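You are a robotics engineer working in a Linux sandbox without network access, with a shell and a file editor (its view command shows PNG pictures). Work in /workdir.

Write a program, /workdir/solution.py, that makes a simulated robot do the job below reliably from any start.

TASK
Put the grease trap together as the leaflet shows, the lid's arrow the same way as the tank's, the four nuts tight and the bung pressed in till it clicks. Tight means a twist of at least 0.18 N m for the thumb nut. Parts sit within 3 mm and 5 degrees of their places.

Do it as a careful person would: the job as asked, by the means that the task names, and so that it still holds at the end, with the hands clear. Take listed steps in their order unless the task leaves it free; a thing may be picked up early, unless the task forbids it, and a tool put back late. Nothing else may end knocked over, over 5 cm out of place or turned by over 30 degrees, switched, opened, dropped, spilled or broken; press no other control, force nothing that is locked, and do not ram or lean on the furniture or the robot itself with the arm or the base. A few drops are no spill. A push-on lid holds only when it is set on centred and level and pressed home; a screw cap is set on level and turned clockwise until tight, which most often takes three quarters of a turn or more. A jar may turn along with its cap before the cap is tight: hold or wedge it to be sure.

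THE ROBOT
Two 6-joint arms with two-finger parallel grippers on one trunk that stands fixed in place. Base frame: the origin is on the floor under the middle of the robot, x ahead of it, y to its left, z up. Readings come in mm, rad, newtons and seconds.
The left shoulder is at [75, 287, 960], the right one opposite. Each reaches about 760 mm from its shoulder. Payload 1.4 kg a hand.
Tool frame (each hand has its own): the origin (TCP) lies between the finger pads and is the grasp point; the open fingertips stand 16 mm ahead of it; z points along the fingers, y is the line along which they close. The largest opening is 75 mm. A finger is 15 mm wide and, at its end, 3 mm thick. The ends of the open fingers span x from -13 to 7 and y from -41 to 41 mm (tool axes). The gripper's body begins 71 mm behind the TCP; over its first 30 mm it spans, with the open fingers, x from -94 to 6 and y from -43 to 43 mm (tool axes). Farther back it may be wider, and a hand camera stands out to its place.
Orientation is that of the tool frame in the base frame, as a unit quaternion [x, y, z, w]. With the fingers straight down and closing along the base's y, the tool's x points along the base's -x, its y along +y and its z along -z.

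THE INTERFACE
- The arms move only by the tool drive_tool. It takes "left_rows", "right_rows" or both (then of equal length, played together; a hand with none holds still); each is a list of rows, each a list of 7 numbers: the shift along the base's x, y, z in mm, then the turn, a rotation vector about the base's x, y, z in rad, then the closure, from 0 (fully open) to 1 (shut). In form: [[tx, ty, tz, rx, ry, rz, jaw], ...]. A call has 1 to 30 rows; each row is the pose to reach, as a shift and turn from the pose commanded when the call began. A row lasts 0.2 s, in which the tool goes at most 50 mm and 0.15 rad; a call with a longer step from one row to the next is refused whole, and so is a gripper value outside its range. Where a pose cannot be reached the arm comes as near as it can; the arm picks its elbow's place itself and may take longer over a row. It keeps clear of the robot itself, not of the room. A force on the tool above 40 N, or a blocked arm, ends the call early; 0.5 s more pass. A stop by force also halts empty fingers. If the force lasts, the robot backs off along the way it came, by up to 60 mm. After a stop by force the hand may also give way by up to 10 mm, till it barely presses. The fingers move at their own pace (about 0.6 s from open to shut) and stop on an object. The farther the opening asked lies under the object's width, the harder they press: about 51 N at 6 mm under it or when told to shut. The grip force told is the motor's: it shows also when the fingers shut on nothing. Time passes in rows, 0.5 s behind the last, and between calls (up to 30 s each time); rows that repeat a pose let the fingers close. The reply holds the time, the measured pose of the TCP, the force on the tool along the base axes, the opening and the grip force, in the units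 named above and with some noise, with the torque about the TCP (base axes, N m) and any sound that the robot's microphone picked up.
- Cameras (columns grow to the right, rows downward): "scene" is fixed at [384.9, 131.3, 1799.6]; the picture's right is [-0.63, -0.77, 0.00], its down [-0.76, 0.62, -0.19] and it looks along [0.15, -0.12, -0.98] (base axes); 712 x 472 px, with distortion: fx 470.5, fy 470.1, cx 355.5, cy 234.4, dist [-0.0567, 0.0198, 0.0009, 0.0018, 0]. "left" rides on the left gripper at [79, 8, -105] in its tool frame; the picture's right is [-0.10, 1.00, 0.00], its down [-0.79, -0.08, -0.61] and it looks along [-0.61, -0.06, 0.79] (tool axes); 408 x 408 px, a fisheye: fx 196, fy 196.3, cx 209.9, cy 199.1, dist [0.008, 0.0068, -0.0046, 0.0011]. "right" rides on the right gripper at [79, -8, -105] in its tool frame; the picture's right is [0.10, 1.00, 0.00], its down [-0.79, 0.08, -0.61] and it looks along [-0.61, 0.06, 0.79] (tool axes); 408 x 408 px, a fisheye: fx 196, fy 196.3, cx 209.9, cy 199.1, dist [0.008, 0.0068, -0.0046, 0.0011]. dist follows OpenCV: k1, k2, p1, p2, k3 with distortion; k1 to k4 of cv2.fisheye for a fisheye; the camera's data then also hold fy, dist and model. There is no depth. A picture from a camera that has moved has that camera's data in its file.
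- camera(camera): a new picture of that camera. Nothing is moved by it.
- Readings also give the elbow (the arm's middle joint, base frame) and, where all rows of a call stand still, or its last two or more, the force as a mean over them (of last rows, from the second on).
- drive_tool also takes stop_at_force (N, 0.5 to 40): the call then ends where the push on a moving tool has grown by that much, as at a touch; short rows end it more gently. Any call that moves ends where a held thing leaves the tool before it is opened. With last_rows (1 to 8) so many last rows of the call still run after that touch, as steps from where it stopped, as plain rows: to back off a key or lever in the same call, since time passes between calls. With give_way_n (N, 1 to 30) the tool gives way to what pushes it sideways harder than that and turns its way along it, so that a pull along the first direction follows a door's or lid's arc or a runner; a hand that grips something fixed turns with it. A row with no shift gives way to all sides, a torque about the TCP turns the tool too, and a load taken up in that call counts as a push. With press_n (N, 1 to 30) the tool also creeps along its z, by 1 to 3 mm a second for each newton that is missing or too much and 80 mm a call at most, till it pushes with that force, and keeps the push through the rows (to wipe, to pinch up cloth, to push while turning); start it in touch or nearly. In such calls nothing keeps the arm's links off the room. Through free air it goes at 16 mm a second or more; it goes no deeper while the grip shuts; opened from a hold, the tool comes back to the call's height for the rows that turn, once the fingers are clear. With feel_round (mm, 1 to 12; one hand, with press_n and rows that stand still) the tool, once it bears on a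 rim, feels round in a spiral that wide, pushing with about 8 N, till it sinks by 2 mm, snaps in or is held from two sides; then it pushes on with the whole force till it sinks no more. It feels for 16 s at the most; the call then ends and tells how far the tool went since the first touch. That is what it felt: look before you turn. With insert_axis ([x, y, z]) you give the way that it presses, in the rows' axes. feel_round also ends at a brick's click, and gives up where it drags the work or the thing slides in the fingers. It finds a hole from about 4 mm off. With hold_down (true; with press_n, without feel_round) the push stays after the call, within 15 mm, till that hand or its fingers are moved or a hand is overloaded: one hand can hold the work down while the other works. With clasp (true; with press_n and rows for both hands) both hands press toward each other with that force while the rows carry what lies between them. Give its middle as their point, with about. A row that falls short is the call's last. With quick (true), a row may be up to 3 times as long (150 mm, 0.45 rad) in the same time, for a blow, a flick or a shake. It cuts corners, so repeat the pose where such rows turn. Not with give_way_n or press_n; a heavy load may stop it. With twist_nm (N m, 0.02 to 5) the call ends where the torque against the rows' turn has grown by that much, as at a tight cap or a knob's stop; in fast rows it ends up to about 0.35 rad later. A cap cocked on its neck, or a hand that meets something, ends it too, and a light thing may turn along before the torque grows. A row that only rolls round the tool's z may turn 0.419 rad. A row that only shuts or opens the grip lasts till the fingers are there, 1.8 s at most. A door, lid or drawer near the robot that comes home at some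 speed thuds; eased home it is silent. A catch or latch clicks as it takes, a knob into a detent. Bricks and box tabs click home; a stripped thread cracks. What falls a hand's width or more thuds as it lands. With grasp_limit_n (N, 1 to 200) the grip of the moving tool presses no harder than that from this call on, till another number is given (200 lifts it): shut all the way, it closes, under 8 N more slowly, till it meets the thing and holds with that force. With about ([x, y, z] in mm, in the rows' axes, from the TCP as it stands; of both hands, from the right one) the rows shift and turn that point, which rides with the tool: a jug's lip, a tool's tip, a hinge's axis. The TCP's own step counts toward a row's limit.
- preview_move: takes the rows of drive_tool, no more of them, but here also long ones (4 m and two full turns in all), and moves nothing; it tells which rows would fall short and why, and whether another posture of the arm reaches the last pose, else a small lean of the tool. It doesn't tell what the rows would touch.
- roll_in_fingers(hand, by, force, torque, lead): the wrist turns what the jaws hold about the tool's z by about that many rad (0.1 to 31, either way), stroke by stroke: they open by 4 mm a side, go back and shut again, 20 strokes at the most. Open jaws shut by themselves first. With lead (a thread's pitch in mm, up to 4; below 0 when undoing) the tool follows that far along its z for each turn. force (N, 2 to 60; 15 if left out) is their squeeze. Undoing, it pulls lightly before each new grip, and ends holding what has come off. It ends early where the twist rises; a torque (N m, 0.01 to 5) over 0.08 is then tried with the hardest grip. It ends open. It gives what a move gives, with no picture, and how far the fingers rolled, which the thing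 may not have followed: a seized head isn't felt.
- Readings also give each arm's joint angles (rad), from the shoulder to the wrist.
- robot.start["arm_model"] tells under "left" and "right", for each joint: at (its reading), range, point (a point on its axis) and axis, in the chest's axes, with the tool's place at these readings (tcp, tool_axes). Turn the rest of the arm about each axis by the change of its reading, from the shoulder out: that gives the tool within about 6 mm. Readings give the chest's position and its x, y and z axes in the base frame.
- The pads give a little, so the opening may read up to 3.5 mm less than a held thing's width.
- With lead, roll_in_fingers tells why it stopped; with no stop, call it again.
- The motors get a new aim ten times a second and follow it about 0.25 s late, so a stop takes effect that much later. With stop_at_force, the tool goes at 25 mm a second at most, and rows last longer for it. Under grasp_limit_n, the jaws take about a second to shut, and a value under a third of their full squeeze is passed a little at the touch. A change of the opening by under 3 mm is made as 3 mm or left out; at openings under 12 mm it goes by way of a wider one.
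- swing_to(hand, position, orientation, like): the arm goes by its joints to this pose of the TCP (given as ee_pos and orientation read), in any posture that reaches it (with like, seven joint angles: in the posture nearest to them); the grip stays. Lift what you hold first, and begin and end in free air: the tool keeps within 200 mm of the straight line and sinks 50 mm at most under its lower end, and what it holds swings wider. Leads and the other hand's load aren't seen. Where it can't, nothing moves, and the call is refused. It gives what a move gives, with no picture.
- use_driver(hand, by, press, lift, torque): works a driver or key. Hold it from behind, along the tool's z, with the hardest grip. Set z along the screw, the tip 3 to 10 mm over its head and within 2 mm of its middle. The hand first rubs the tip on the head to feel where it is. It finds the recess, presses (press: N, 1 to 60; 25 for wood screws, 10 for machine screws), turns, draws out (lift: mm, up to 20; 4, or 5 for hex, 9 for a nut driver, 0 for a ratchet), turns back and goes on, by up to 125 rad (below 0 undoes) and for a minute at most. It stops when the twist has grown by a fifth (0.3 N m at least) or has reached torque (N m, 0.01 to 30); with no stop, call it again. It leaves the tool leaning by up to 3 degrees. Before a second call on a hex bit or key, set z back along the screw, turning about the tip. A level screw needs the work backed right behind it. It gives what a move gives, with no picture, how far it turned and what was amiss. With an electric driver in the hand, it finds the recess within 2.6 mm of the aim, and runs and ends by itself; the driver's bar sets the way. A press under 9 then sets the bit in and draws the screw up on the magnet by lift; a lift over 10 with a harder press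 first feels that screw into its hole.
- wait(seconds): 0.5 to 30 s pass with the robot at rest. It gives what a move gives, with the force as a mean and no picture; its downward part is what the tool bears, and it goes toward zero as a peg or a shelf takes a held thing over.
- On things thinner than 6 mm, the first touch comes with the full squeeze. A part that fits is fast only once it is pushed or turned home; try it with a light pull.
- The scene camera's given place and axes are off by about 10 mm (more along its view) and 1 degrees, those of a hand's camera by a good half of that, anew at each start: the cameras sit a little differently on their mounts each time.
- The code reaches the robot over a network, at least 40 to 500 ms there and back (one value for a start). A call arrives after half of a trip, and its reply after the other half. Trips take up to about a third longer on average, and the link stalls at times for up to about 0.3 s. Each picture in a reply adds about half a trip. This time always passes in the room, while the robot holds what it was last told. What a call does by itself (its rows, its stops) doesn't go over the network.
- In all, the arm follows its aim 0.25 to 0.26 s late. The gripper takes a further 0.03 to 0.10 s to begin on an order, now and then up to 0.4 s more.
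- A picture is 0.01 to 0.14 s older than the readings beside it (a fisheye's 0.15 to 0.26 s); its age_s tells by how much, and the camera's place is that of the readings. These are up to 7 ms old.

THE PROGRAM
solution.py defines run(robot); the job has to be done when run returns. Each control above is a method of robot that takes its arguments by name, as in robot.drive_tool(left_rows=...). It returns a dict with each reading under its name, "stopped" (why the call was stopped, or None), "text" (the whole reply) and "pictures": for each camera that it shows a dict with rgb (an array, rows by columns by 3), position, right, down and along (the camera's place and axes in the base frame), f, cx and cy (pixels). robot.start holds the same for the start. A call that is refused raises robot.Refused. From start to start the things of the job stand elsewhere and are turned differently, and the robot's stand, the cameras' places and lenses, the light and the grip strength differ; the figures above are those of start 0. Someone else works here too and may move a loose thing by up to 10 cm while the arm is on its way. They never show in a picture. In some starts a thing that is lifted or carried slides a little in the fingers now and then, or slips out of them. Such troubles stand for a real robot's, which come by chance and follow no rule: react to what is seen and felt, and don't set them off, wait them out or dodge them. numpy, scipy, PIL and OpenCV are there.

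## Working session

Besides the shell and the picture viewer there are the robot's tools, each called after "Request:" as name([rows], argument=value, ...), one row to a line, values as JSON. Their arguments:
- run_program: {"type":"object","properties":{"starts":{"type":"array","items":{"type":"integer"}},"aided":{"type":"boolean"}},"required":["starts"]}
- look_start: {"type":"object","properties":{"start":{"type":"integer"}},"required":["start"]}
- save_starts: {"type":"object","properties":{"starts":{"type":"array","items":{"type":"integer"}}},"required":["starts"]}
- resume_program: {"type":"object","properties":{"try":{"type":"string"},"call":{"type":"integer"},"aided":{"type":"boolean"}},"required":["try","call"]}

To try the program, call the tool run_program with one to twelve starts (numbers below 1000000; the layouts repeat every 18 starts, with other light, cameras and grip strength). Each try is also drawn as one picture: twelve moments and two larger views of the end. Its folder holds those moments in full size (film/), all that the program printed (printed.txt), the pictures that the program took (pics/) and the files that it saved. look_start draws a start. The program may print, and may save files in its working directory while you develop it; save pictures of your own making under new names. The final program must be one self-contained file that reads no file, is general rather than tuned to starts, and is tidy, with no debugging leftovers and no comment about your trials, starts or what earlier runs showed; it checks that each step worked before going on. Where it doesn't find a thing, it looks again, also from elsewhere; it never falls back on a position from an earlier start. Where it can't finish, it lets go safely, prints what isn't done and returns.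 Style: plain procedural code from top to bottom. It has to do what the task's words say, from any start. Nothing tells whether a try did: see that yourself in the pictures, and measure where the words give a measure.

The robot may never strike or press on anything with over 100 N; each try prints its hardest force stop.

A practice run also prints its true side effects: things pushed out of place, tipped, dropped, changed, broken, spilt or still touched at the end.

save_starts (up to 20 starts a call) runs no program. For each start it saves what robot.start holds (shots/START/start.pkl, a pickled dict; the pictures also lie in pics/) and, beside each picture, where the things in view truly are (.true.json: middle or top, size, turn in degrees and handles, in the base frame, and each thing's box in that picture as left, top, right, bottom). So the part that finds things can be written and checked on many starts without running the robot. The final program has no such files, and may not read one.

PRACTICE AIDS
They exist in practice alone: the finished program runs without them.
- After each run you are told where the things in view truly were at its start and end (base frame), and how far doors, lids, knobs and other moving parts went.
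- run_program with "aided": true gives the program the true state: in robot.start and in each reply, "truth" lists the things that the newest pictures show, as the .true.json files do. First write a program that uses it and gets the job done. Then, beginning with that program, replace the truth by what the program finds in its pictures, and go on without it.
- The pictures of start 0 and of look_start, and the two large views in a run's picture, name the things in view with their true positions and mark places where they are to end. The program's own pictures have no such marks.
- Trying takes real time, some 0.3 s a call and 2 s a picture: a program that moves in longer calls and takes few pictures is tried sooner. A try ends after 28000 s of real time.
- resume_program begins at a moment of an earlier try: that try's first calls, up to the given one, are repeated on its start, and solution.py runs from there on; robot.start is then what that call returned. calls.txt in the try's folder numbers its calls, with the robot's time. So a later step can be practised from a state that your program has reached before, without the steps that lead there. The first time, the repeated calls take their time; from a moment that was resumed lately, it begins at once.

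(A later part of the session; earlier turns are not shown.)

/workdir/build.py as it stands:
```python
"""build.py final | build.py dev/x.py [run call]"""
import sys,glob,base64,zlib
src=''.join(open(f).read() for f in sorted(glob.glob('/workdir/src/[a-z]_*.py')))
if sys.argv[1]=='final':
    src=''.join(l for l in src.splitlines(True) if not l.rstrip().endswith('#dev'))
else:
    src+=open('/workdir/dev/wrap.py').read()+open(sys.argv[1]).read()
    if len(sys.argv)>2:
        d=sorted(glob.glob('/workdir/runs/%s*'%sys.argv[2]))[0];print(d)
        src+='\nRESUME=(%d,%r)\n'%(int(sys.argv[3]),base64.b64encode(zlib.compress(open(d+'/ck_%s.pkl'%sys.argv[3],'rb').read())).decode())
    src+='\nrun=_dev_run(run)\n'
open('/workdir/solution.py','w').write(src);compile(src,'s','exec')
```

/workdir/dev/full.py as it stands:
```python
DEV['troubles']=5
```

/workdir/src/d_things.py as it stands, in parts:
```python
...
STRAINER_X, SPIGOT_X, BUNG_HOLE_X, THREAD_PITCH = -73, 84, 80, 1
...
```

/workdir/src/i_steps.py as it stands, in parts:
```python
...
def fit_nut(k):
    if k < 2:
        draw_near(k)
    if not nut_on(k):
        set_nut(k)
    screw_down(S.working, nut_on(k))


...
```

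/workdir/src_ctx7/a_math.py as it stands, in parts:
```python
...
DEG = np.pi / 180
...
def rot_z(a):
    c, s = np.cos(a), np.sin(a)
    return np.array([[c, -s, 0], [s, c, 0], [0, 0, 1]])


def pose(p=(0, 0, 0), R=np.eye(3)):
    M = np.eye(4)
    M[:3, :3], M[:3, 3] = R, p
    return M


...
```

```bash
cd /workdir; cat src/a_math.py src/b_shapes.py src/c_vision.py; cat dev/wrap.py; cat s24.py
```

```text
"""Assembles the grease trap: screen, baffle, weir, strainer, pipe, lid, four thumb nuts, bung.

Lengths are in mm, angles in rad, poses are 4 x 4 matrices.  Every thing is found by fitting the
edges of its known shape to the pictures.  One Kalman filter holds the poses of the things and the
errors of the arms and cameras, so each picture also makes the next move more exact.
"""
import cv2
import numpy as np
from scipy.ndimage import gaussian_filter1d
from scipy.spatial import ConvexHull
from scipy.spatial.transform import Rotation

DEG = np.pi / 180
UP = np.array([0., 0., 1.])
RANDOM = np.random.default_rng(1)


# ---------------------------------------------------------------- poses

def rot_x(a):
    c, s = np.cos(a), np.sin(a)
    return np.array([[1, 0, 0], [0, c, -s], [0, s, c]])


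def rot_y(a):
    c, s = np.cos(a), np.sin(a)
    return np.array([[c, 0, s], [0, 1, 0], [-s, 0, c]])


def rot_z(a):
    c, s = np.cos(a), np.sin(a)
    return np.array([[c, -s, 0], [s, c, 0], [0, 0, 1]])


def pose(p=(0, 0, 0), R=np.eye(3)):
    M = np.eye(4)
    M[:3, :3], M[:3, 3] = R, p
    return M


def inverse(M):
    return pose(-M[:3, :3].T @ M[:3, 3], M[:3, :3].T)


def apply(M, points):
    return np.asarray(points, float) @ M[:3, :3].T + M[:3, 3]


def nudge(v):
    """The pose that shifts by v[:3] and turns by the rotation vector v[3:]."""
    return pose(v[:3], cv2.Rodrigues(np.array(v[3:6], float))[0])


def turn_vector(R):
    return Rotation.from_matrix(R).as_rotvec()


def between(A, B):
    """The nudge, in the axes of A, that takes A to B."""
    M = inverse(A) @ B
    return np.r_[M[:3, 3], turn_vector(M[:3, :3])]


def unit(v):
    return v / (np.linalg.norm(v, axis=-1, keepdims=True) + 1e-12)


def heading(v):
    return np.arctan2(v[1], v[0])


def wrap(a):
    return (a + np.pi) % (2 * np.pi) - np.pi


# ---------------------------------------------------------------- shapes
# A shape has edge samples, to be found in pictures, and convex solids, which hide and obstruct.
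# Sample columns: point, tangent, normals of both faces, widths of both faces, length, kind, colour.

SHARP, SMOOTH, PRINTED = 0, 1, 2
ANY, RED, ORANGE = (0, 0, 0), (1, -.6, -.4), (.8, 0, -.8)
YELLOW, BLUE, DARK = (.5, .5, -1), (-1, 0, 1), (-.58, -.58, -.58)


def edge(a, b, n1, n2, w1, w2, kind, colour):
    length = np.linalg.norm(b - a)
    count = int(length / 2.03) + 1
    points = a + np.outer((np.arange(count) + .5) / count, b - a)
    rest = np.r_[(b - a) / length, n1, n2, w1, w2, length / count, kind, colour]
    return np.hstack([points, np.tile(rest, (count, 1))])


def rectangle(x0, x1, y0, y1, radius=0):
    corners = []
    for k, (x, y) in enumerate([(x1 - radius, y1 - radius), (x0 + radius, y1 - radius),
                                (x0 + radius, y0 + radius), (x1 - radius, y0 + radius)]):
        for a in (k + np.linspace(0, 1, 6 if radius else 1)) * np.pi / 2:
            corners.append((x + radius * np.cos(a), y + radius * np.sin(a)))
    return np.array(corners)


def circle(radius, x=0, y=0, sides=28):
    a = np.arange(sides) * 2 * np.pi / sides
    return np.c_[x + radius * np.cos(a), y + radius * np.sin(a)]


def outline_edges(outline, z0, z1, colour=ANY, top=True, bottom=True, upright=True, rim=99):
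    """Edges of an upright prism; a clockwise outline is a hole, and z0 == z1 is a printed mark."""
    ring = np.c_[outline, np.zeros(len(outline))]
    along = np.roll(ring, -1, 0) - ring
    size = np.linalg.norm(along, axis=1)
    out = np.cross(unit(along), UP)
    rim = min(rim, np.ptp(outline, axis=0).min())
    parts = []
    for k, a in enumerate(ring):
        b = a + along[k]
        if top:
            kind = PRINTED if z0 == z1 else SHARP
            parts.append(edge(a + z1 * UP, b + z1 * UP, UP, out[k], rim, z1 - z0, kind, colour))
        if bottom and z1 > z0:
            parts.append(edge(a + z0 * UP, b + z0 * UP, -UP, out[k], rim, z1 - z0, SHARP, colour))
        if upright and z1 > z0:
            kind = SMOOTH if out[k] @ out[k - 1] > .8 else SHARP
            parts.append(edge(a + z0 * UP, a + z1 * UP, out[k - 1], out[k], size[k - 1], size[k], kind, colour))
    return np.vstack(parts)


def hull(points):
    planes = ConvexHull(points).equations
    return planes[np.unique(planes.round(4), axis=0, return_index=True)[1]]


def block(outline, z0, z1):
    return hull([(x, y, z) for x, y in outline for z in (z0, z1)])


def shape(edges=(), solids=()):
    return {"edges": np.vstack([np.zeros((0, 19)), *edges]), "solids": list(solids)}


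def prism(outline, z0, z1, colour=ANY, **which):
    return shape([outline_edges(outline, z0, z1, colour, **which)],
                 [block(outline[::2] if len(outline) > 20 else outline, z0, z1)])


def mark(outline, z, colour=ANY):
    return shape([outline_edges(outline, z, z, colour)])


def rim(outline, z0, z1, width=99):
    return shape([outline_edges(outline[::-1], z0, z1, bottom=False, upright=False, rim=width)])


def walls(x0, y0, x1, y1, z0, z1):
    """Four solids that leave the middle, 2 * x0 by 2 * y0, free."""
    return shape(solids=[block(rectangle(*r), z0, z1) for r in
                         [(x0, x1, -y1, y1), (-x1, -x0, -y1, y1), (-x1, x1, y0, y1), (-x1, x1, -y1, -y0)]])


def plate(height, colour=ANY):
    """A thin plate; its corners count several times, as they alone show its height when it is seen edge-on."""
    part = prism(rectangle(-1.5, 1.5, -60.8, 60.8), 0, height, colour)
    edges = part["edges"]
    corners = edges[abs(edges[:, 3]) > .9] * np.r_[0, np.ones(13), 2, np.ones(4)]
    return shape([edges, *[corners] * 3], part["solids"])


def placed(M, part):
    edges, R = part["edges"].copy(), M[:3, :3]
    edges[:, :12] = (edges[:, :12].reshape(-1, 3) @ R.T).reshape(-1, 12)
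    edges[:, :3] += M[:3, 3]
    return shape([edges], [planes @ inverse(M) for planes in part["solids"]])


def joined(*parts):
    return shape([p["edges"] for p in parts], [s for p in parts for s in p["solids"]])


# ---------------------------------------------------------------- edges in pictures

def camera_pose(picture):
    u, _, v = np.linalg.svd(np.column_stack([picture["right"], picture["down"], picture["along"]]))
    return pose(picture["position"], u @ v)


def project(picture, X):
    """Pixels of points given in the camera's frame."""
    k = picture["dist"]
    if picture.get("model") == "fisheye":
        r = np.hypot(X[..., 0], X[..., 1]) + 1e-9
        t = np.arctan2(r, X[..., 2])
        s = t * np.polyval([k[3], k[2], k[1], k[0], 1], t * t) / r
        x, y = X[..., 0] * s, X[..., 1] * s
    else:
        a, b = X[..., 0] / X[..., 2], X[..., 1] / X[..., 2]
        r2 = a * a + b * b
        s = np.polyval([k[4], k[1], k[0], 1], r2)
        x = a * s + 2 * k[2] * a * b + k[3] * (r2 + 2 * a * a)
        y = b * s + k[2] * (r2 + 2 * b * b) + 2 * k[3] * a * b
    return np.stack([picture["cx"] + picture["f"] * x, picture["cy"] + picture["fy"] * y], -1)


def hidden(points, solids, margin):
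    """Which points (camera frame) lie behind one of the solids, grown by the margin."""
    if not solids or not len(points):
        return np.zeros(len(points), bool)
    planes = np.vstack(solids)
    first = np.cumsum([0] + [len(s) for s in solids[:-1]])
    slope = points @ planes[:, :3].T + 1e-9
    t = (margin - planes[:, 3]) / slope
    enter = np.maximum.reduceat(np.where(slope < 0, t, 0), first, axis=1)
    leave = np.minimum.reduceat(np.where(slope > 0, t, 1), first, axis=1)
    return (enter < leave).any(1)


def in_picture(picture, X, uv, border=6):
    height, width = picture["rgb"].shape[:2]
    inside = (uv > border).all(-1) & (uv < (width - border, height - border)).all(-1)
    if picture.get("model") == "fisheye":
        return inside & (np.hypot(uv[..., 0] - picture["cx"], uv[..., 1] - picture["cy"]) < 1.09 * picture["f"])
    return inside & (X[..., 2] > 0)


def visible_samples(picture, part, M, blockers, spacing=3.):
    """The samples of a shape at pose M (camera frame) that should show, about `spacing` pixels apart."""
    seen = placed(M, part)
    e = seen["edges"]
    X, kind = e[:, :3], e[:, 15]
    sight, scale = -unit(X), picture["f"] / np.linalg.norm(X, axis=1)
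    face1, face2 = (sight * e[:, 6:9]).sum(1), (sight * e[:, 9:12]).sum(1)
    contour = np.where(kind == PRINTED, face1 > .08, face1 * face2 < 0)
    crease = (kind == SHARP) & (np.minimum(face1 * e[:, 12], face2 * e[:, 13]) * scale > 2.5)
    uv = project(picture, X)
    step = (project(picture, X + .1 * e[:, 3:6]) - uv) * 10
    pixels = np.linalg.norm(step, axis=1) * e[:, 14]
    ids = np.flatnonzero((contour | crease) & in_picture(picture, X, uv))
    ids = ids[np.diff(np.floor(np.cumsum(pixels[ids]) / spacing), prepend=0) > 0]
    ids = ids[~hidden(X[ids], seen["solids"], -.25)]
    ids = ids[~hidden(X[ids], blockers, 0)]
    normal = unit(step[ids]) @ [[0, 1], [-1, 0]]
    outward = np.where(kind[ids, None] == PRINTED, 0, e[ids, 6:9]) + e[ids, 9:12]
    normal *= np.sign(((project(picture, X[ids] + .1 * outward) - uv[ids]) * normal).sum(1) + 1e-12)[:, None]
    jacobian = np.stack([((project(picture, apply(M @ nudge(d), part["edges"][ids, :3])) - uv[ids]) * normal).sum(1)
                         for d in np.eye(6) * 1e-4], 1) * 1e4
    return {"ids": ids, "uv": uv[ids], "normal": normal, "jacobian": jacobian,
            "colour": e[ids, 16:19] * contour[ids, None], "weight": np.where(contour[ids], 1, .6)}


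def edge_peaks(picture, samples, reach):
    """Offsets (pixels) and strengths of the edges that cross each sample's normal."""
    if "float" not in picture:
        picture["float"] = picture["rgb"].astype(np.float32)
    r = np.arange(-reach - 3, reach + 3.01, .5)
    normal = samples["normal"][:, None]
    line = samples["uv"][:, None] + r[:, None] * normal
    profile = 0
    for k in (-1.6, -.55, .55, 1.6):
        at = (line + k * normal @ [[0, 1], [-1, 0]]).astype(np.float32)
        profile = profile + cv2.remap(picture["float"], at, None, cv2.INTER_LINEAR, borderMode=cv2.BORDER_REPLICATE) / 4
    slope = gaussian_filter1d(profile, 1.3, axis=1, order=1) * 2
    signed = np.maximum(-(slope * samples["colour"][:, None]).sum(2), 0)
    e = np.where(samples["colour"].any(1)[:, None], signed, np.linalg.norm(slope, axis=2))
    before, here, after = e[:, 5:-7], e[:, 6:-6], e[:, 7:-5]
    peak = (here > before) & (here >= after)
    offset = r[6:-6] + np.where(peak, .25 * (after - before) / (2 * here - before - after + 1e-6), 0)
    strongest = cv2.dilate(e, np.ones((1, 17), np.uint8))[:, 6:-6]
    strength = peak * here ** 2 / (here ** 2 + 5. ** 2) * np.sqrt(here / (strongest + 1e-6))
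    order = np.argsort(-strength, axis=1)[:, :3 + reach // 2]
    return np.take_along_axis(offset, order, 1), np.take_along_axis(strength, order, 1)


def edge_odds(offset, strength, shift, blur, reach):
    """How much likelier than clutter each peak is for a sample that lies `shift` along its normal."""
    clutter = (strength.sum(-1, keepdims=True) + 1) / (2 * reach + 6)
    return strength * np.exp(-.5 * ((offset - shift) / blur) ** 2) / (2.5 * blur * clutter)


def search_edges(picture, samples, mean, cov):
    """Tries many nudges around the expected one and gives the best few that differ."""
    J = samples["jacobian"]
    spread = np.sqrt(np.quantile(((J @ cov) * J).sum(1), .97))
    reach = int(np.clip(3.5 * spread + 3, 5, 60))
    offset, strength = edge_peaks(picture, samples, reach)
    grid = np.arange(-reach, reach + .01, .5)
    prior, metric, worth = np.linalg.inv(cov), J.T @ J / len(J), min(.3, 60 / len(J))
    tries = mean + np.vstack([np.zeros(6), RANDOM.multivariate_normal(np.zeros(6), 1.5 * cov, 3000)])
    blur = max(spread / 4, 1.2)
    for level in range(12):
        odds = edge_odds(offset[:, None], strength[:, None], grid[None, :, None], blur, reach).sum(2)
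        table = np.pad(np.log(.4 + odds) * samples["weight"][:, None], ((0, 0), (1, 1)), constant_values=-.5)
        cells = np.clip(np.rint(2 * (tries @ J.T + reach)).astype(int) + 1, 0, len(grid) + 1)
        score = worth * table[np.arange(len(J)), cells].sum(1) - .5 * (((tries - mean) @ prior) * (tries - mean)).sum(1)
        order, best = np.argsort(-score)[:600], []
        while len(order) and len(best) < 12:
            best.append(tries[order[0]])
            apart = tries[order] - best[-1]
            order = order[((apart @ metric) * apart).sum(1) > (1.2 * blur) ** 2]
        if blur <= 1.2 and level >= 2:
            break
        local = np.linalg.inv(prior + metric / (.6 * blur) ** 2)
        steps = RANDOM.multivariate_normal(np.zeros(6), local, 120) * np.linspace(0, 1.3, 120)[:, None]
        tries = (np.array(best)[:, None] + steps).reshape(-1, 6)
        blur = max(blur * .75, 1.2)
    return best[:4]


def refine_edges(picture, part, expected, M, prior, blockers):
    """Settles the pose M on the nearest edges; None if too little of the shape shows."""
    for blurs in ((1.6, 1.3, 1.1, 1.), (.9, .8, .7, .7, .7)):
        samples = visible_samples(picture, part, M, blockers)
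        J, step = samples["jacobian"], np.zeros(6)
        if len(J) < 8:
            return None
        offset, strength = edge_peaks(picture, samples, 5)
        worth, away = min(.3, 60 / len(J)), between(expected, M)
        for blur in blurs:
            odds = edge_odds(offset, strength, (J @ step)[:, None], blur, 5)
            match = odds.sum(1) / (.4 + odds.sum(1))
            target = (odds * offset).sum(1) / (odds.sum(1) + 1e-9)
            weight = match * samples["weight"] * worth / .5 ** 2
            information = (J.T * weight) @ J
            pull = (J.T * weight) @ target
            step = np.linalg.solve(information + prior, pull - prior @ away)
        M = M @ nudge(step)
    away = between(expected, M)
    return {"pose": M, "information": information, "pull": pull - information @ step, "count": len(J),
            "match": np.average(match, weights=samples["weight"]), "samples": samples,
            "residual": target - J @ step, "matches": match,
            "score": worth * np.log(.4 + odds.sum(1)) @ samples["weight"] - .5 * away @ prior @ away}


def fit_shape(picture, part, expected, cov, blockers):
    """Finds a shape near its expected pose (camera frame); cov is that of a nudge in its own axes."""
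    samples = visible_samples(picture, part, expected, blockers, 4.)
    if len(samples["ids"]) < 8:
        return None
    prior = np.linalg.inv(cov)
    fits = [refine_edges(picture, part, expected, expected @ nudge(v), prior, blockers)
            for v in search_edges(picture, samples, np.zeros(6), cov)]
    return max(filter(None, fits), key=lambda fit: fit["score"], default=None)



# ================================================================ development harness (not in the final program)
import pickle as _pk, time as _time, copy as _copy, traceback as _tb, base64 as _b64, zlib as _zl
np.set_printoptions(precision=1, suppress=True, linewidth=220)
DEV = dict(n=0, truth=None, pics=[], calls=[], t0=_time.time())
def _state(): return _copy.deepcopy({k: v for k, v in vars(S).items() if not k.startswith('__') and k not in ('robot', 'picture', 'reply')})
class _Proxy:
    def __init__(s, r): s.r = r; s.start = r.start; s.Refused = r.Refused
    def __getattr__(s, name):
        f = getattr(s.r, name)
        def call(**k):
            out = f(**k); DEV['n'] += 1
            if out.get('truth') and name == 'camera': DEV['truth'] = out['truth']
            if name == 'camera':
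                DEV['pics'].append(dict(n=DEV['n'], cam=k['camera'], pic={a: b for a, b in out['pictures'][k['camera']].items() if a != 'rgb'}, png=cv2.imencode('.png', out['pictures'][k['camera']]['rgb'])[1], state=_state(), truth=out.get('truth'), fits=[], note=DEV.get('note')))
            else:
                DEV['calls'].append(dict(n=DEV['n'], name=name, k=k, out={a: b for a, b in out.items() if a not in ('pictures', 'truth')}, note=DEV.get('note')))
                for l in out['text'].split('\n'):
                    if not any(l.startswith(p) for p in ('stops so far', 'time_s', 'left_', 'right_', 'chest', 'left joints allow', 'right joints allow')) and l.strip(): log('!!', l[:260])
            return out
        return call
_lines = []
def log(*a):
    s = '[%d] ' % DEV['n'] + ' '.join(('%.2f' % x) if isinstance(x, float) else str(x) for x in a); _lines.append(s)
    open('dev.txt', 'a').write(s + '\n')
_tf0 = try_fit
def try_fit(picture, name, *a, **k):
    fit, seen, H = _tf0(picture, name, *a, **k)
    if DEV['pics']: DEV['pics'][-1]['fits'].append(dict(name=name, seen=seen, **({k: fit[k] for k in ('pose', 'match', 'count', 'matches', 'information', 'score')} | {'uv': fit['samples']['uv']} if fit else {})))
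    return fit, seen, H
_see0 = see
def see(picture, name, *a, **k):
    before = inverse(camera_at(picture['camera'])) @ where(name)
    r = _see0(picture, name, *a, **k)
    f = DEV['pics'][-1]['fits'][-1] if DEV['pics'] and DEV['pics'][-1]['fits'] else {}
    log('  see', picture['camera'], name, r, *((f['count'], float(f['match'])) if 'count' in f else ()), between(before, inverse(camera_at(picture['camera'])) @ where(name)) * [1, 1, 1, 57.3, 57.3, 57.3])
    return r
_TN = dict(tank='tank', screen='screen', baffle='baffle', weir='weir', strainer='strainer', pipe='pipe', lid='lid', bung='bung', nut='nut')
_HH = dict(tank=66, screen=45, baffle=46, weir=36, strainer=46, pipe=40, lid=16, bung=12.5, nut=9)
def truth_of(name):
    key = name.split()[0]; c = [t for t in DEV['truth'] or [] if key in t['name'] and 'leaflet' not in t['name']]
    if not c: return None
    p = apply(where(name), (0, 0, _HH[key]))
    return min(c, key=lambda t: np.linalg.norm(np.array(t['centre']) - p))
def tell(name):
    """truth and belief, both in the tank's frame"""
    t, k = truth_of(name), truth_of('tank') or DEV.get('tank')
    if t is None or k is None: return log('  truth', name, 'not shown')
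    DEV['tank'] = k; W = pose(k['centre'][:2] + [752], rot_z(k['yaw'] * DEG)); M = inverse(where('tank')) @ where(name)
    log('  truth', name, apply(inverse(W), t['centre']) - (0, 0, _HH[name.split()[0]]), 'yaw', t['yaw'] - k['yaw'], 'tilt', t['tilt'], '| belief', apply(M, (0, 0, _HH[name.split()[0]])) - (0, 0, _HH[name.split()[0]]), 'yaw %.1f tilt %.1f' % (heading(M[:3, 0]) / DEG, np.arccos(min(M[2, 2], 1)) / DEG))
def checkpoint(label):
    DEV['note'] = label; log('== ' + label, 't=%.0f real=%.0f' % (S.reply['time_s'], _time.time() - DEV['t0']))
    _pk.dump(_state(), open('ck_%d.pkl' % DEV['n'], 'wb'))
RESUME = None
def resumed(robot):
    if RESUME is None: return False
    for k, v in _pk.loads(_zl.decompress(_b64.b64decode(RESUME[1]))).items(): setattr(S, k, v)
    S.robot = robot; DEV['n'] = RESUME[0]; take_reply(robot.wait(seconds=.5)); return True
def _dev_run(main):
    def run(robot):
        robot = _Proxy(robot); DEV['truth'] = robot.start.get('truth')
        try: main(robot)
        except BaseException as e:
            log('EXC', _tb.format_exc()[-1500:]); print('EXC', repr(e))
        log('end real=%.0f' % (_time.time() - DEV['t0']))
        _pk.dump(dict(pics=DEV['pics'], calls=DEV['calls']), open('log.pkl', 'wb'))
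    return run
def rd(hand): 
    r=S.reply;return 'F',np.array(r[hand+'_contact_force']),'T',np.array(r[hand+'_wrist_torque'])*100,'open',r[hand+'_opening'],'grip',r[hand+'_finger_force'],'lag',trailing(hand)*1e3
def rel(name,to='tank'):
    M=inverse(where(to))@where(name);return M[:3,3],'tilt',np.arctan2(M[:2,2],M[2,2])/DEG
_att0=attempt
def attempt(what,*a):
    S.step=what; r=_att0(what,*a)
    if DEV.get('stop')==what: raise SystemExit
    return r
_ck0=checkpoint
def checkpoint(label):
    S.done=label.startswith('done '); _ck0(label)
    DEV['nt']=DEV.get('nt',0)+label.startswith('trouble')
    if DEV.get('stop')==label or DEV['nt']>=DEV.get('troubles',99): raise SystemExit
def resumed_at(robot,steps):
    if not resumed(robot): return 0
    return [s[0] for s in steps].index(S.step)+S.done
_begin0=begin
def begin(robot): return _begin0(robot) if RESUME is None else None
_res0=resumed
def resumed(robot):
    r=_res0(robot)
    if r and not hasattr(S,'jaws'):
        S.jaws=dict(JAWS); S.first_axes={k:where('board')[:3,:3] for k in S.drawn_from}
    return r
exec(open("lib.py").read())
import time,sys
exec(open('src/h_grip.py').read());exec(open('src/i_steps.py').read())
def checkpoint(*a): pass
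np.set_printoptions(precision=0,suppress=True,linewidth=200)
class Stop(Exception): pass
_log=log;LAST=[None]
def log(*a):
    if a[0]=='plan': LAST[0]=a
    elif a[0]!='far': _log('   ',*a)
def close_in(hand,name,grip,opening,hover):
    a=LAST[0];T=stand(name)@grip;K=inverse(where('tank'))@T
    print('  %-8s %5.1f %-5s tilt %2.0f bearing %4.0f'%(name,a[2],hand,a[6],wrap(heading(K[:3,0])+np.pi)/DEG),a[5],'take',a[8],a[9],'short',a[11],'leave',a[13],a[14]);S.last=hand,name;raise Stop
def swing_tank(k,turn):
    pivot=np.array([-.65*STUDS[k][0],0,0]);put('tank','board',where('tank')@pose(pivot,rot_z(turn))@pose(-pivot))
    M=inverse(where('board'))@where('tank');print('  tank',M[:2,3],round(heading(M[:3,0])/DEG))
def use(h): pass
what=sys.argv[2] if len(sys.argv)>2 else 'all'
for n in eval(sys.argv[1]):
    ideal(n);S.oriented=list(HANDS);S.setbacks=0;print('start',n);draw_near(0)
    for f,a,goal in [(fit_plate,p,pose((SLOT_X[p],0,18))) for p in SLOT_X]+[(fit_strainer,'strainer',pose((STRAINER_X,0,18),rot_z(90*DEG))),(fit_pipe,'pipe',pose((84,0,18))),(fit_lid,'lid',pose((0,0,114)))]:
        try: f(a) if what=='all' or a in what else 0
        except Stop: pass
        put(a,'tank',where('tank')@goal)
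    if what=='all' or 'nut' in what:
      for k in range(4):
        try: fit_nut(k)
        except Stop: pass
        put(S.last[1],'tank',where('tank')@pose((*STUDS[k],125)))
        try: stroke_range(*S.last)
        except Trouble as t: print(t)
        if k<2: push_back(k)
      try: fit_bung('bung')
      except Stop: pass
```

```bash
cd /workdir; cat > chk.py <<'EOF'
"""undefined / unused globals and S attributes in the final build"""
import ast,glob,builtins,re,symtable
src=''.join(open(f).read() for f in sorted(glob.glob('/workdir/src/[a-z]_*.py')))
src=''.join(l for l in src.splitlines(True) if not l.rstrip().endswith('#dev'))
t=symtable.symtable(src,'s','exec')
top={s.get_name() for s in t.get_symbols() if s.is_assigned() or s.is_imported()}
used=set()
def walk(tb,path):
    for s in tb.get_symbols():
        if s.is_referenced() and (s.is_global() or tb is t):
            used.add(s.get_name())
            if s.get_name() not in top and not hasattr(builtins,s.get_name()): print('undefined',s.get_name(),path)
        if tb is not t and s.is_local() and not s.is_referenced() and not s.get_name().startswith(('_','.')):
            free=any(s.get_name() in [x.get_name() for x in c.get_symbols() if x.is_free()] for c in tb.get_children())
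            if not free: print('unused local',s.get_name(),path)
    for c in tb.get_children(): walk(c,path+'/'+c.get_name())
walk(t,'')
print('unused globals',sorted(top-used))
tree=ast.parse(src);st,ld=set(),set()
for n in ast.walk(tree):
    if isinstance(n,ast.Attribute) and isinstance(n.value,ast.Name) and n.value.id=='S': (st if isinstance(n.ctx,ast.Store) else ld).add(n.attr)
print('S never set',ld-st,'S never read',st-ld)
print('lines',len(src.splitlines()),'longest',max(map(len,src.splitlines())),'>125:',sum(len(l)>125 for l in src.splitlines()))
EOF
python3 chk.py; cat lib.py | head -60
```

```text
unused local z0 /block
unused local z1 /block
unused local z0 /walls
unused local z1 /walls
unused local prior /fit_shape
unused local front /finger_outline
unused local out /finger_outline
unused local opening /gripper_solids
unused local s /gripper_solids
unused local cube /arm_solids
unused local step /spread_points
unused local thick /finger_points
unused local ring /body_points
unused local z /body_points
unused local eye /blockers
unused local to_board /see_kit
unused local skip /obstacles
unused local turn /arc
unused local scene /travel
unused local end /travel
unused local score /board_guesses
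unused local flat /edge_layer
unused local inside /edge_layer
unused local picture /scan
unused local scene /scan
unused local points /scan
unused local name /riders
unused local start /choose_grip
unused local style /choose_grip
unused local cost /choose_grip
unused local leave /choose_grip
unused local k /choose_grip
unused local tool /jiggle
unused local drop /fit_plate
unused globals ['run', 'solid_table', 'wrap']
S never set set() S never read set()
lines 1999 longest 132 >125: 2
import glob as _g, sys as _s
for _f in sorted(_g.glob('/workdir/src/[a-y]_*.py')): exec(compile(open(_f).read(),_f,'exec'))
from tl import load,sheet,rundir
def draw(pic,items,s=2,gamma=.75,crop=None):
    im=cv2.resize((255*(pic['rgb']/255.)**gamma).astype(np.uint8),None,fx=s,fy=s,interpolation=cv2.INTER_CUBIC)
    for uv,col in items:
        for i,p in enumerate(uv):
            c=col if isinstance(col,tuple) else ((0,255,0) if col[i]>.5 else (255,0,0))
            cv2.circle(im,tuple(int(v*16) for v in (p+.5)*s-.5),10 if s<4 else 16,c,-1,cv2.LINE_AA,4)
    if crop: im=im[crop[1]*s:(crop[1]+crop[3])*s,crop[0]*s:(crop[0]+crop[2])*s]
    return im
def truth_pose(l,name,k=0,z=752.):
    t=[t for t in l['truth'] if name in t['name']][k]
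    return pose(t['centre'][:2]+[z],rot_z(t['yaw']*DEG))
def adj(M):
    R,p=M[:3,:3],M[:3,3];A=np.zeros((6,6));A[:3,:3]=A[3:,3:]=R;A[:3,3:]=np.cross(p,R.T).T;return A
def ortho(pic,M,o,ex,ey,w,h,s):
    a,b=np.meshgrid(np.arange(0,w,1/s),np.arange(0,h,1/s))
    P=np.array(o)+a[...,None]*np.array(ex)+b[...,None]*np.array(ey)
    uv=project(pic,apply(M,P)).astype(np.float32)
    return cv2.remap(pic['rgb'],uv[...,0],uv[...,1],cv2.INTER_CUBIC)
import pickle
from tl import plot
def logof(d): return pickle.load(open(sorted(_g.glob('/workdir/runs/%s*'%d))[0]+'/log.pkl','rb'))
def restore(p):
    for k,v in pickle.loads(pickle.dumps(p['state'])).items(): setattr(S,k,v)
    pic=dict(p['pic']);pic['rgb']=cv2.imdecode(p['png'],1);pic['camera']=p['cam'];return pic
class _Fake:
    def __init__(s,n): s.start=pickle.load(open('/workdir/shots/%d/start.pkl'%n,'rb'))
LAY=pickle.load(open('/workdir/lay.pkl','rb'))
def ideal(n):
    global see_fingers
    f=see_fingers;see_fingers=lambda p:None
    begin(_Fake(n));see_fingers=f
    put('board',None,LAY[n]@inverse(BOARD_PLACE['tank']))
    for name,place in BOARD_PLACE.items(): put(name,'board',where('board')@place)
    S.table=740
def log(*a): print(*[('%.2f'%x) if isinstance(x,float) else x for x in a])
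def tell(*a): pass
```

```bash
cd /workdir; python3 - <<'EOF'
s=open('s24.py').read()
s=s.replace("(fit_strainer,'strainer',pose((STRAINER_X,0,18),rot_z(90*DEG))),","(fit_strainer,'strainer',pose((STRAINER_X,2,18),rot_z(90*DEG))),(centre_strainer,'strainer',pose((STRAINER_X,0,18),rot_z(90*DEG))),")
s=s.replace("try: fit_nut(k)\n","try: fit_nut(k)\n")
open('s24.py','w').write(s)
EOF
time python3 s24.py "range(18)" strainer 2>&1 | grep -v tank | cut -c1-150
```

```text
start 0
  strainer  -4.8 right tilt 35 bearing  164 [ 0.  0. 81.] take 63 14.5 short 26 leave [57, 18] -1.5
  strainer  12.6 left  tilt 40 bearing    0 [ 0.  0. 83.] take 35 9.0 short 0 leave [36, 28] 9.0
start 1
  strainer   2.5 left  tilt 15 bearing    0 [ 0.  0. 81.] take 30 16.0 short 26 leave [140, 75] -1.2
  strainer  16.4 left  tilt  0 bearing    0 [ 0.  0. 83.] take 93 10.2 short 0 leave [93, 72] 10.2
start 2
  strainer   0.4 left  tilt 20 bearing    0 [ 0.  0. 81.] take 30 13.0 short 26 leave [154, 93] -1.4
  strainer  16.5 left  tilt  0 bearing    0 [ 0.  0. 83.] take 90 10.2 short 0 leave [90, 69] 10.2
start 3
  strainer   2.5 left  tilt 15 bearing    0 [ 0.  0. 81.] take 30 16.0 short 26 leave [121, 70] -1.2
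  strainer  16.2 left  tilt  0 bearing    0 [ 0.  0. 83.] take 85 10.2 short 0 leave [85, 64] 10.2
start 4
  strainer   2.6 left  tilt 15 bearing    0 [ 0.  0. 81.] take 42 16.0 short 26 leave [157, 79] -1.2
  strainer  16.4 left  tilt  0 bearing    0 [ 0.  0. 83.] take 100 10.2 short 0 leave [101, 79] 10.2
start 5
  strainer  -6.5 right tilt 45 bearing  170 [ 0. -0. 81.] take 46 9.9 short 26 leave [66, 31] -1.2
  strainer  12.1 left  tilt 40 bearing    0 [ 0.  0. 83.] take 35 9.0 short 0 leave [37, 28] 9.0
start 6
  strainer  -5.0 right tilt 40 bearing  160 [ 0. -0. 81.] take 73 14.6 short 26 leave [64, 26] -1.4
  strainer  12.6 left  tilt 40 bearing    0 [ 0.  0. 83.] take 32 9.0 short 0 leave [34, 25] 9.0
start 7
  strainer   2.5 left  tilt 15 bearing    0 [ 0.  0. 81.] take 38 16.0 short 26 leave [146, 77] -1.2
  strainer  16.4 left  tilt  0 bearing    0 [ 0.  0. 83.] take 96 10.2 short 0 leave [96, 75] 10.2
start 8
  strainer   2.5 left  tilt 15 bearing    0 [ 0.  0. 81.] take 28 16.0 short 26 leave [99, 51] -1.2
  strainer  16.1 left  tilt  0 bearing    0 [ 0.  0. 83.] take 65 10.2 short 0 leave [67, 53] 10.2
start 9
  strainer  -5.1 right tilt 40 bearing  165 [ 0. -0. 81.] take 65 14.9 short 26 leave [61, 23] -1.4
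  strainer  12.4 left  tilt 40 bearing    0 [ 0.  0. 83.] take 34 9.0 short 0 leave [36, 27] 9.0
start 10
  strainer   0.4 left  tilt 20 bearing    0 [ 0.  0. 81.] take 34 13.0 short 26 leave [164, 94] -1.4
  strainer  16.6 left  tilt  0 bearing    0 [ 0.  0. 83.] take 94 10.2 short 0 leave [95, 74] 10.2
start 11
  strainer  -4.9 right tilt 35 bearing -180 [ 0.  0. 81.] take 72 16.0 short 26 leave [63, 22] -1.5
  strainer  16.5 left  tilt  5 bearing    0 [ 0.  0. 83.] take 34 11.5 short 0 leave [36, 25] 11.5
start 12
  strainer   2.6 left  tilt 15 bearing    0 [ 0.  0. 81.] take 41 16.0 short 26 leave [133, 75] -1.2
  strainer  16.2 left  tilt  0 bearing    0 [ 0.  0. 83.] take 91 10.2 short 0 leave [92, 70] 10.2
start 13
  strainer   2.5 left  tilt 15 bearing    0 [ 0.  0. 81.] take 31 16.0 short 26 leave [152, 77] -1.2
  strainer  16.5 left  tilt  0 bearing    0 [ 0.  0. 83.] take 98 10.2 short 0 leave [98, 77] 10.2
start 14
  strainer  -1.2 left  tilt 25 bearing    0 [ 0.  0. 81.] take 39 12.0 short 26 leave [169, 111] -1.1
  strainer  16.6 left  tilt  0 bearing    0 [ 0.  0. 83.] take 88 10.2 short 0 leave [89, 68] 10.2
start 15
  strainer   2.5 left  tilt 15 bearing    0 [ 0.  0. 81.] take 39 16.0 short 26 leave [152, 78] -1.2
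  strainer  16.4 left  tilt  0 bearing    0 [ 0.  0. 83.] take 98 10.2 short 0 leave [99, 77] 10.2
start 16
  strainer   0.4 left  tilt 20 bearing    0 [ 0.  0. 81.] take 37 13.0 short 26 leave [129, 78] -1.4
  strainer  16.3 left  tilt  0 bearing    0 [ 0.  0. 83.] take 73 10.2 short 0 leave [75, 58] 10.2
start 17
  strainer   2.5 left  tilt 15 bearing    0 [ 0.  0. 81.] take 27 16.0 short 26 leave [157, 77] -1.2
  strainer  16.5 left  tilt  0 bearing    0 [ 0.  0. 83.] take 99 10.2 short 0 leave [100, 78] 10.2
real	0m7.520s
user	0m7.566s
sys	0m0.062s
```

```bash
cd /workdir; echo "DEV['troubles']=7" > dev/full.py; python3 build.py dev/full.py; cp -r src src_ctx8; cat lq.sh lg.sh
```

```text
#!/bin/bash
# lq.sh run from to : compact log
./lg.sh $1 $2 $3 "  see\|  load\|^ \|^$\|^<\|^During\|^Trace\|^SystemExit${4:+\\|$4}" | sed 's/ F \[.*open/ open/; s/ lag \[.*//; s/\.00//g' | cut -c1-${W:-150}
#!/bin/bash
# lg.sh run from to [pattern-to-drop]
awk -v a=$2 -v b=$3 '{n=substr($1,2)+0} n>=a && n<=b' $(ls -d /workdir/runs/$1* | sort | head -1)/dev.txt | grep -v "${4:-  see}" | sed 's/np.float64//g; s/array//g; s/  */ /g' | cut -c1-${W:-210}
```

Request:
run_program(starts=[14,6], aided=true)

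```text
start 14: the program ran to its end; ended at 528 s after 312 calls; force stops 0; side effects: none; picture: runs/038_start14/film.png
truly, at the start (base frame, mm): grease trap tank middle [472.0, 393.0, 818.0], turned -37.0 degrees; perforated screen middle [719.0, 240.0, 797.0], turned -37.0 degrees; arched baffle middle [638.0, 299.0, 798.0], turned -37.0 degrees; low weir middle [679.0, 270.0, 788.0], turned -37.0 degrees; crumb strainer middle [575.0, 171.0, 798.0], turned 53.0 degrees; outlet pipe middle [663.0, 106.0, 792.0], turned -37.0 degrees; trap lid middle [236.0, 516.0, 768.0], turned 53.0 degrees; thumb nut middle [284.0, 350.0, 761.0], turned -37.0 degrees; thumb nut middle [332.0, 314.0, 761.0], turned -37.0 degrees; thumb nut middle [380.0, 278.0, 761.0], turned -37.0 degrees; thumb nut middle [428.0, 242.0, 761.0], turned -37.0 degrees; inspection bung middle [476.0, 207.0, 765.0], turned -37.0 degrees; white parts board middle [447.0, 360.0, 754.0], turned -37.0 degrees
truly, at the end (base frame, mm): grease trap tank middle [472.0, 393.0, 818.0], turned -37.0 degrees; perforated screen middle [444.0, 414.0, 815.0], turned -37.0 degrees; arched baffle middle [479.0, 387.0, 816.0], turned -36.0 degrees; low weir middle [515.0, 360.0, 806.0], turned -36.0 degrees; crumb strainer middle [414.0, 437.0, 816.0], turned 144.0 degrees; outlet pipe middle [539.0, 343.0, 810.0], turned -7.0 degrees; trap lid middle [242.0, 525.0, 768.0], turned 54.0 degrees; thumb nut middle [284.0, 350.0, 761.0], turned -37.0 degrees; thumb nut middle [332.0, 314.0, 761.0], turned -37.0 degrees; thumb nut middle [380.0, 278.0, 761.0], turned -37.0 degrees; thumb nut middle [428.0, 242.0, 761.0], turned -37.0 degrees; inspection bung middle [476.0, 207.0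, 765.0], turned -37.0 degrees; white parts board middle [447.0, 360.0, 754.0], turned -37.0 degrees; tart middle [200.0, 741.0, 754.0], turned -168.0 degrees; tart middle [260.0, 801.0, 754.0], turned -54.0 degrees; grease trap leaflet middle [646.0, 622.0, 873.0], turned -40.0 degrees
lid: the lid has shifted in the fingers
lid: the lid was not where it was thought to be
lid: the lid was not where it was thought to be
lid: the lid was not where it was thought to be
lid: the lid was not where it was thought to be
lid: the lid was not where it was thought to be
lid: the lid was not where it was thought to be
EXC SystemExit()

start 6: the program ran to its end; ended at 2014 s after 1175 calls; force stops 0; side effects: gt bung is still touched; picture: runs/038_start6/film.png
truly, at the start (base frame, mm): grease trap tank middle [584.0, -67.0, 818.0], turned -95.0 degrees; perforated screen middle [583.0, -358.0, 797.0], turned -95.0 degrees; arched baffle middle [592.0, -258.0, 798.0], turned -95.0 degrees; low weir middle [588.0, -308.0, 788.0], turned -95.0 degrees; crumb strainer middle [449.0, -271.0, 798.0], turned -5.0 degrees; outlet pipe middle [440.0, -381.0, 792.0], turned -95.0 degrees; trap lid middle [564.0, 198.0, 768.0], turned -5.0 degrees; thumb nut middle [448.0, 70.0, 761.0], turned -95.0 degrees; thumb nut middle [443.0, 10.0, 761.0], turned -95.0 degrees; thumb nut middle [438.0, -50.0, 761.0], turned -95.0 degrees; thumb nut middle [433.0, -109.0, 761.0], turned -95.0 degrees; inspection bung middle [428.0, -169.0, 765.0], turned -95.0 degrees; white parts board middle [542.0, -63.0, 754.0], turned -95.0 degrees
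truly, at the end (base frame, mm): grease trap tank middle [586.0, -42.0, 818.0], turned -98.0 degrees; trap lid middle [587.0, -43.0, 881.0], turned -98.0 degrees; thumb nut middle [528.0, 75.0, 880.0], turned -137.0 degrees; thumb nut middle [644.0, -160.0, 880.0], turned 180.0 degrees; thumb nut middle [497.0, -139.0, 880.0], turned 57.0 degrees; thumb nut middle [674.0, 54.0, 880.0], turned 151.0 degrees; inspection bung middle [575.0, -123.0, 882.0], turned 79.0 degrees; white parts board middle [542.0, -63.0, 754.0], turned -95.0 degrees; grease trap leaflet middle [879.0, -91.0, 873.0], turned -105.0 degrees
nut 4: tightened with 0.58 N m
nut 2: tightened with 0.52 N m
nut 3: tightened with 0.55 N m
nut 1: tightened with 0.66 N m
bung: the bung has shifted in the fingers
bung: the bung has shifted in the fingers
bung: the bung is not in the fingers
bung: the bung has shifted in the fingers
bung: the bung is not in the fingers
bung: the bung does not find its hole
bung: the bung does not find its hole
EXC SystemExit()
```

```bash
cd /workdir; for r in 038_start14 038_start6; do grep -h "== \|TROUBLE\|] left \|!!" runs/$r/dev.txt | cut -c1-150; echo; done
```

```text
[0] == done finding the kit t=0 real=2
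[0] == done bringing the tank within reach t=0 real=2
[34] == round screen t=46 real=25
[41] == took screen t=54 real=32
[63] left True [0.2 0.6 0.2]
[63] == done screen t=91 real=57
[72] == round baffle t=105 real=67
[76] == took baffle t=110 real=70
[93] left True [0.3 0.  0.3]
[93] == done baffle t=141 real=94
[102] == round weir t=156 real=104
[106] == took weir t=161 real=108
[146] left True [0.  0.9 0. ]
[146] == done weir t=216 real=146
[153] == round strainer t=225 real=151
[158] == took strainer t=232 real=155
[180] left True [0.1 2.  0.3]
[180] == done strainer t=259 real=172
[180] == done centring the strainer t=259 real=172
[186] == round pipe t=270 real=178
[190] == took pipe t=276 real=182
[207] left True [0.7 1.1 0.6]
[207] == done pipe t=296 real=197
[216] == round lid t=309 real=203
[220] == took lid t=314 real=206
[225] TROUBLE lid the lid has shifted in the fingers
[225] == trouble lid t=322 real=213
[244] TROUBLE lid the lid was not where it was thought to be
[244] == trouble lid t=368 real=254
[258] TROUBLE lid the lid was not where it was thought to be
[258] == trouble lid t=403 real=285
[272] TROUBLE lid the lid was not where it was thought to be
[272] == trouble lid t=436 real=315
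[286] TROUBLE lid the lid was not where it was thought to be
[286] == trouble lid t=469 real=344
[302] TROUBLE lid the lid was not where it was thought to be
[302] == trouble lid t=503 real=374
[312] TROUBLE lid the lid was not where it was thought to be
[312] == trouble lid t=528 real=397

[0] == done finding the kit t=0 real=2
[43] == done bringing the tank within reach t=57 real=44
[56] == round screen t=91 real=67
[60] == took screen t=97 real=70
[87] left True [0.5 0.7 0.3]
[87] == done screen t=141 real=101
[94] == round baffle t=155 real=111
[98] == took baffle t=161 real=116
[117] left True [0.1 0.5 0.2]
[117] == done baffle t=196 real=140
[125] == round weir t=212 real=152
[129] == took weir t=218 real=156
[146] left True [0.3 0.8 0.1]
[146] == done weir t=251 real=176
[162] == round strainer t=272 real=184
[166] == took strainer t=277 real=188
[187] left True [2.  0.5 0.2]
[187] == done strainer t=309 real=206
[196] == round strainer t=327 real=213
[199] == took strainer t=333 real=216
[205] left True [1.  1.6 0.4]
[205] == done centring the strainer t=342 real=220
[216] == round pipe t=362 real=230
[220] == took pipe t=368 real=233
[247] left True [0.8 1.4 0.4]
[247] == done pipe t=401 real=252
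[257] == round lid t=419 real=259
[261] == took lid t=425 real=263
[282] left True [ 0.7 -0.7  0.1]
[282] == done lid t=474 real=299
[293] == round nut 4 t=496 real=312
[297] == took nut 4 t=502 real=315
[315] left True [0.8 0.3 0.4]
[315] == nut placed 0 t=529 real=335
[422] == done far left nut t=742 real=487
[472] == done sliding the tank's left end back t=797 real=535
[481] == round nut 2 t=818 real=546
[485] == took nut 2 t=824 real=550
[504] left True [0.6 0.5 1.2]
[504] == nut placed 1 t=852 real=568
[671] == done far right nut t=1128 real=744
[671] == done sliding the tank's right end back t=1128 real=744
[679] == round nut 3 t=1144 real=754
[683] == took nut 3 t=1150 real=758
[719] left True [1.4 0.5 3. ]
[719] == nut placed 2 t=1198 real=788
[819] == done near right nut t=1398 real=913
[828] == round nut 1 t=1416 real=920
[832] == took nut 1 t=1422 real=923
[861] left True [1.2 0.4 0. ]
[861] == nut placed 3 t=1458 real=945
[938] == done near left nut t=1636 real=1080
[946] == round bung t=1651 real=1087
[950] == took bung t=1657 real=1091
[972] TROUBLE bung the bung has shifted in the fingers
[972] == trouble bung t=1682 real=1115
[986] == round bung t=1710 real=1130
[990] == took bung t=1716 real=1134
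[1004] TROUBLE bung the bung has shifted in the fingers
[1004] == trouble bung t=1738 real=1156
[1024] == round bung t=1772 real=1175
[1025] TROUBLE bung the bung is not in the fingers
[1025] == trouble bung t=1775 real=1175
[1035] == round bung t=1788 real=1182
[1039] == took bung t=1794 real=1186
[1057] TROUBLE bung the bung has shifted in the fingers
[1057] == trouble bung t=1819 real=1213
[1071] == round bung t=1847 real=1228
[1072] TROUBLE bung the bung is not in the fingers
[1072] == trouble bung t=1849 real=1229
[1081] == round bung t=1862 real=1236
[1085] == took bung t=1867 real=1240
[1121] TROUBLE bung the bung does not find its hole
[1121] == trouble bung t=1926 real=1302
[1135] == round bung t=1949 real=1317
[1139] == took bung t=1955 real=1321
[1175] TROUBLE bung the bung does not find its hole
[1175] == trouble bung t=2014 real=1386
```

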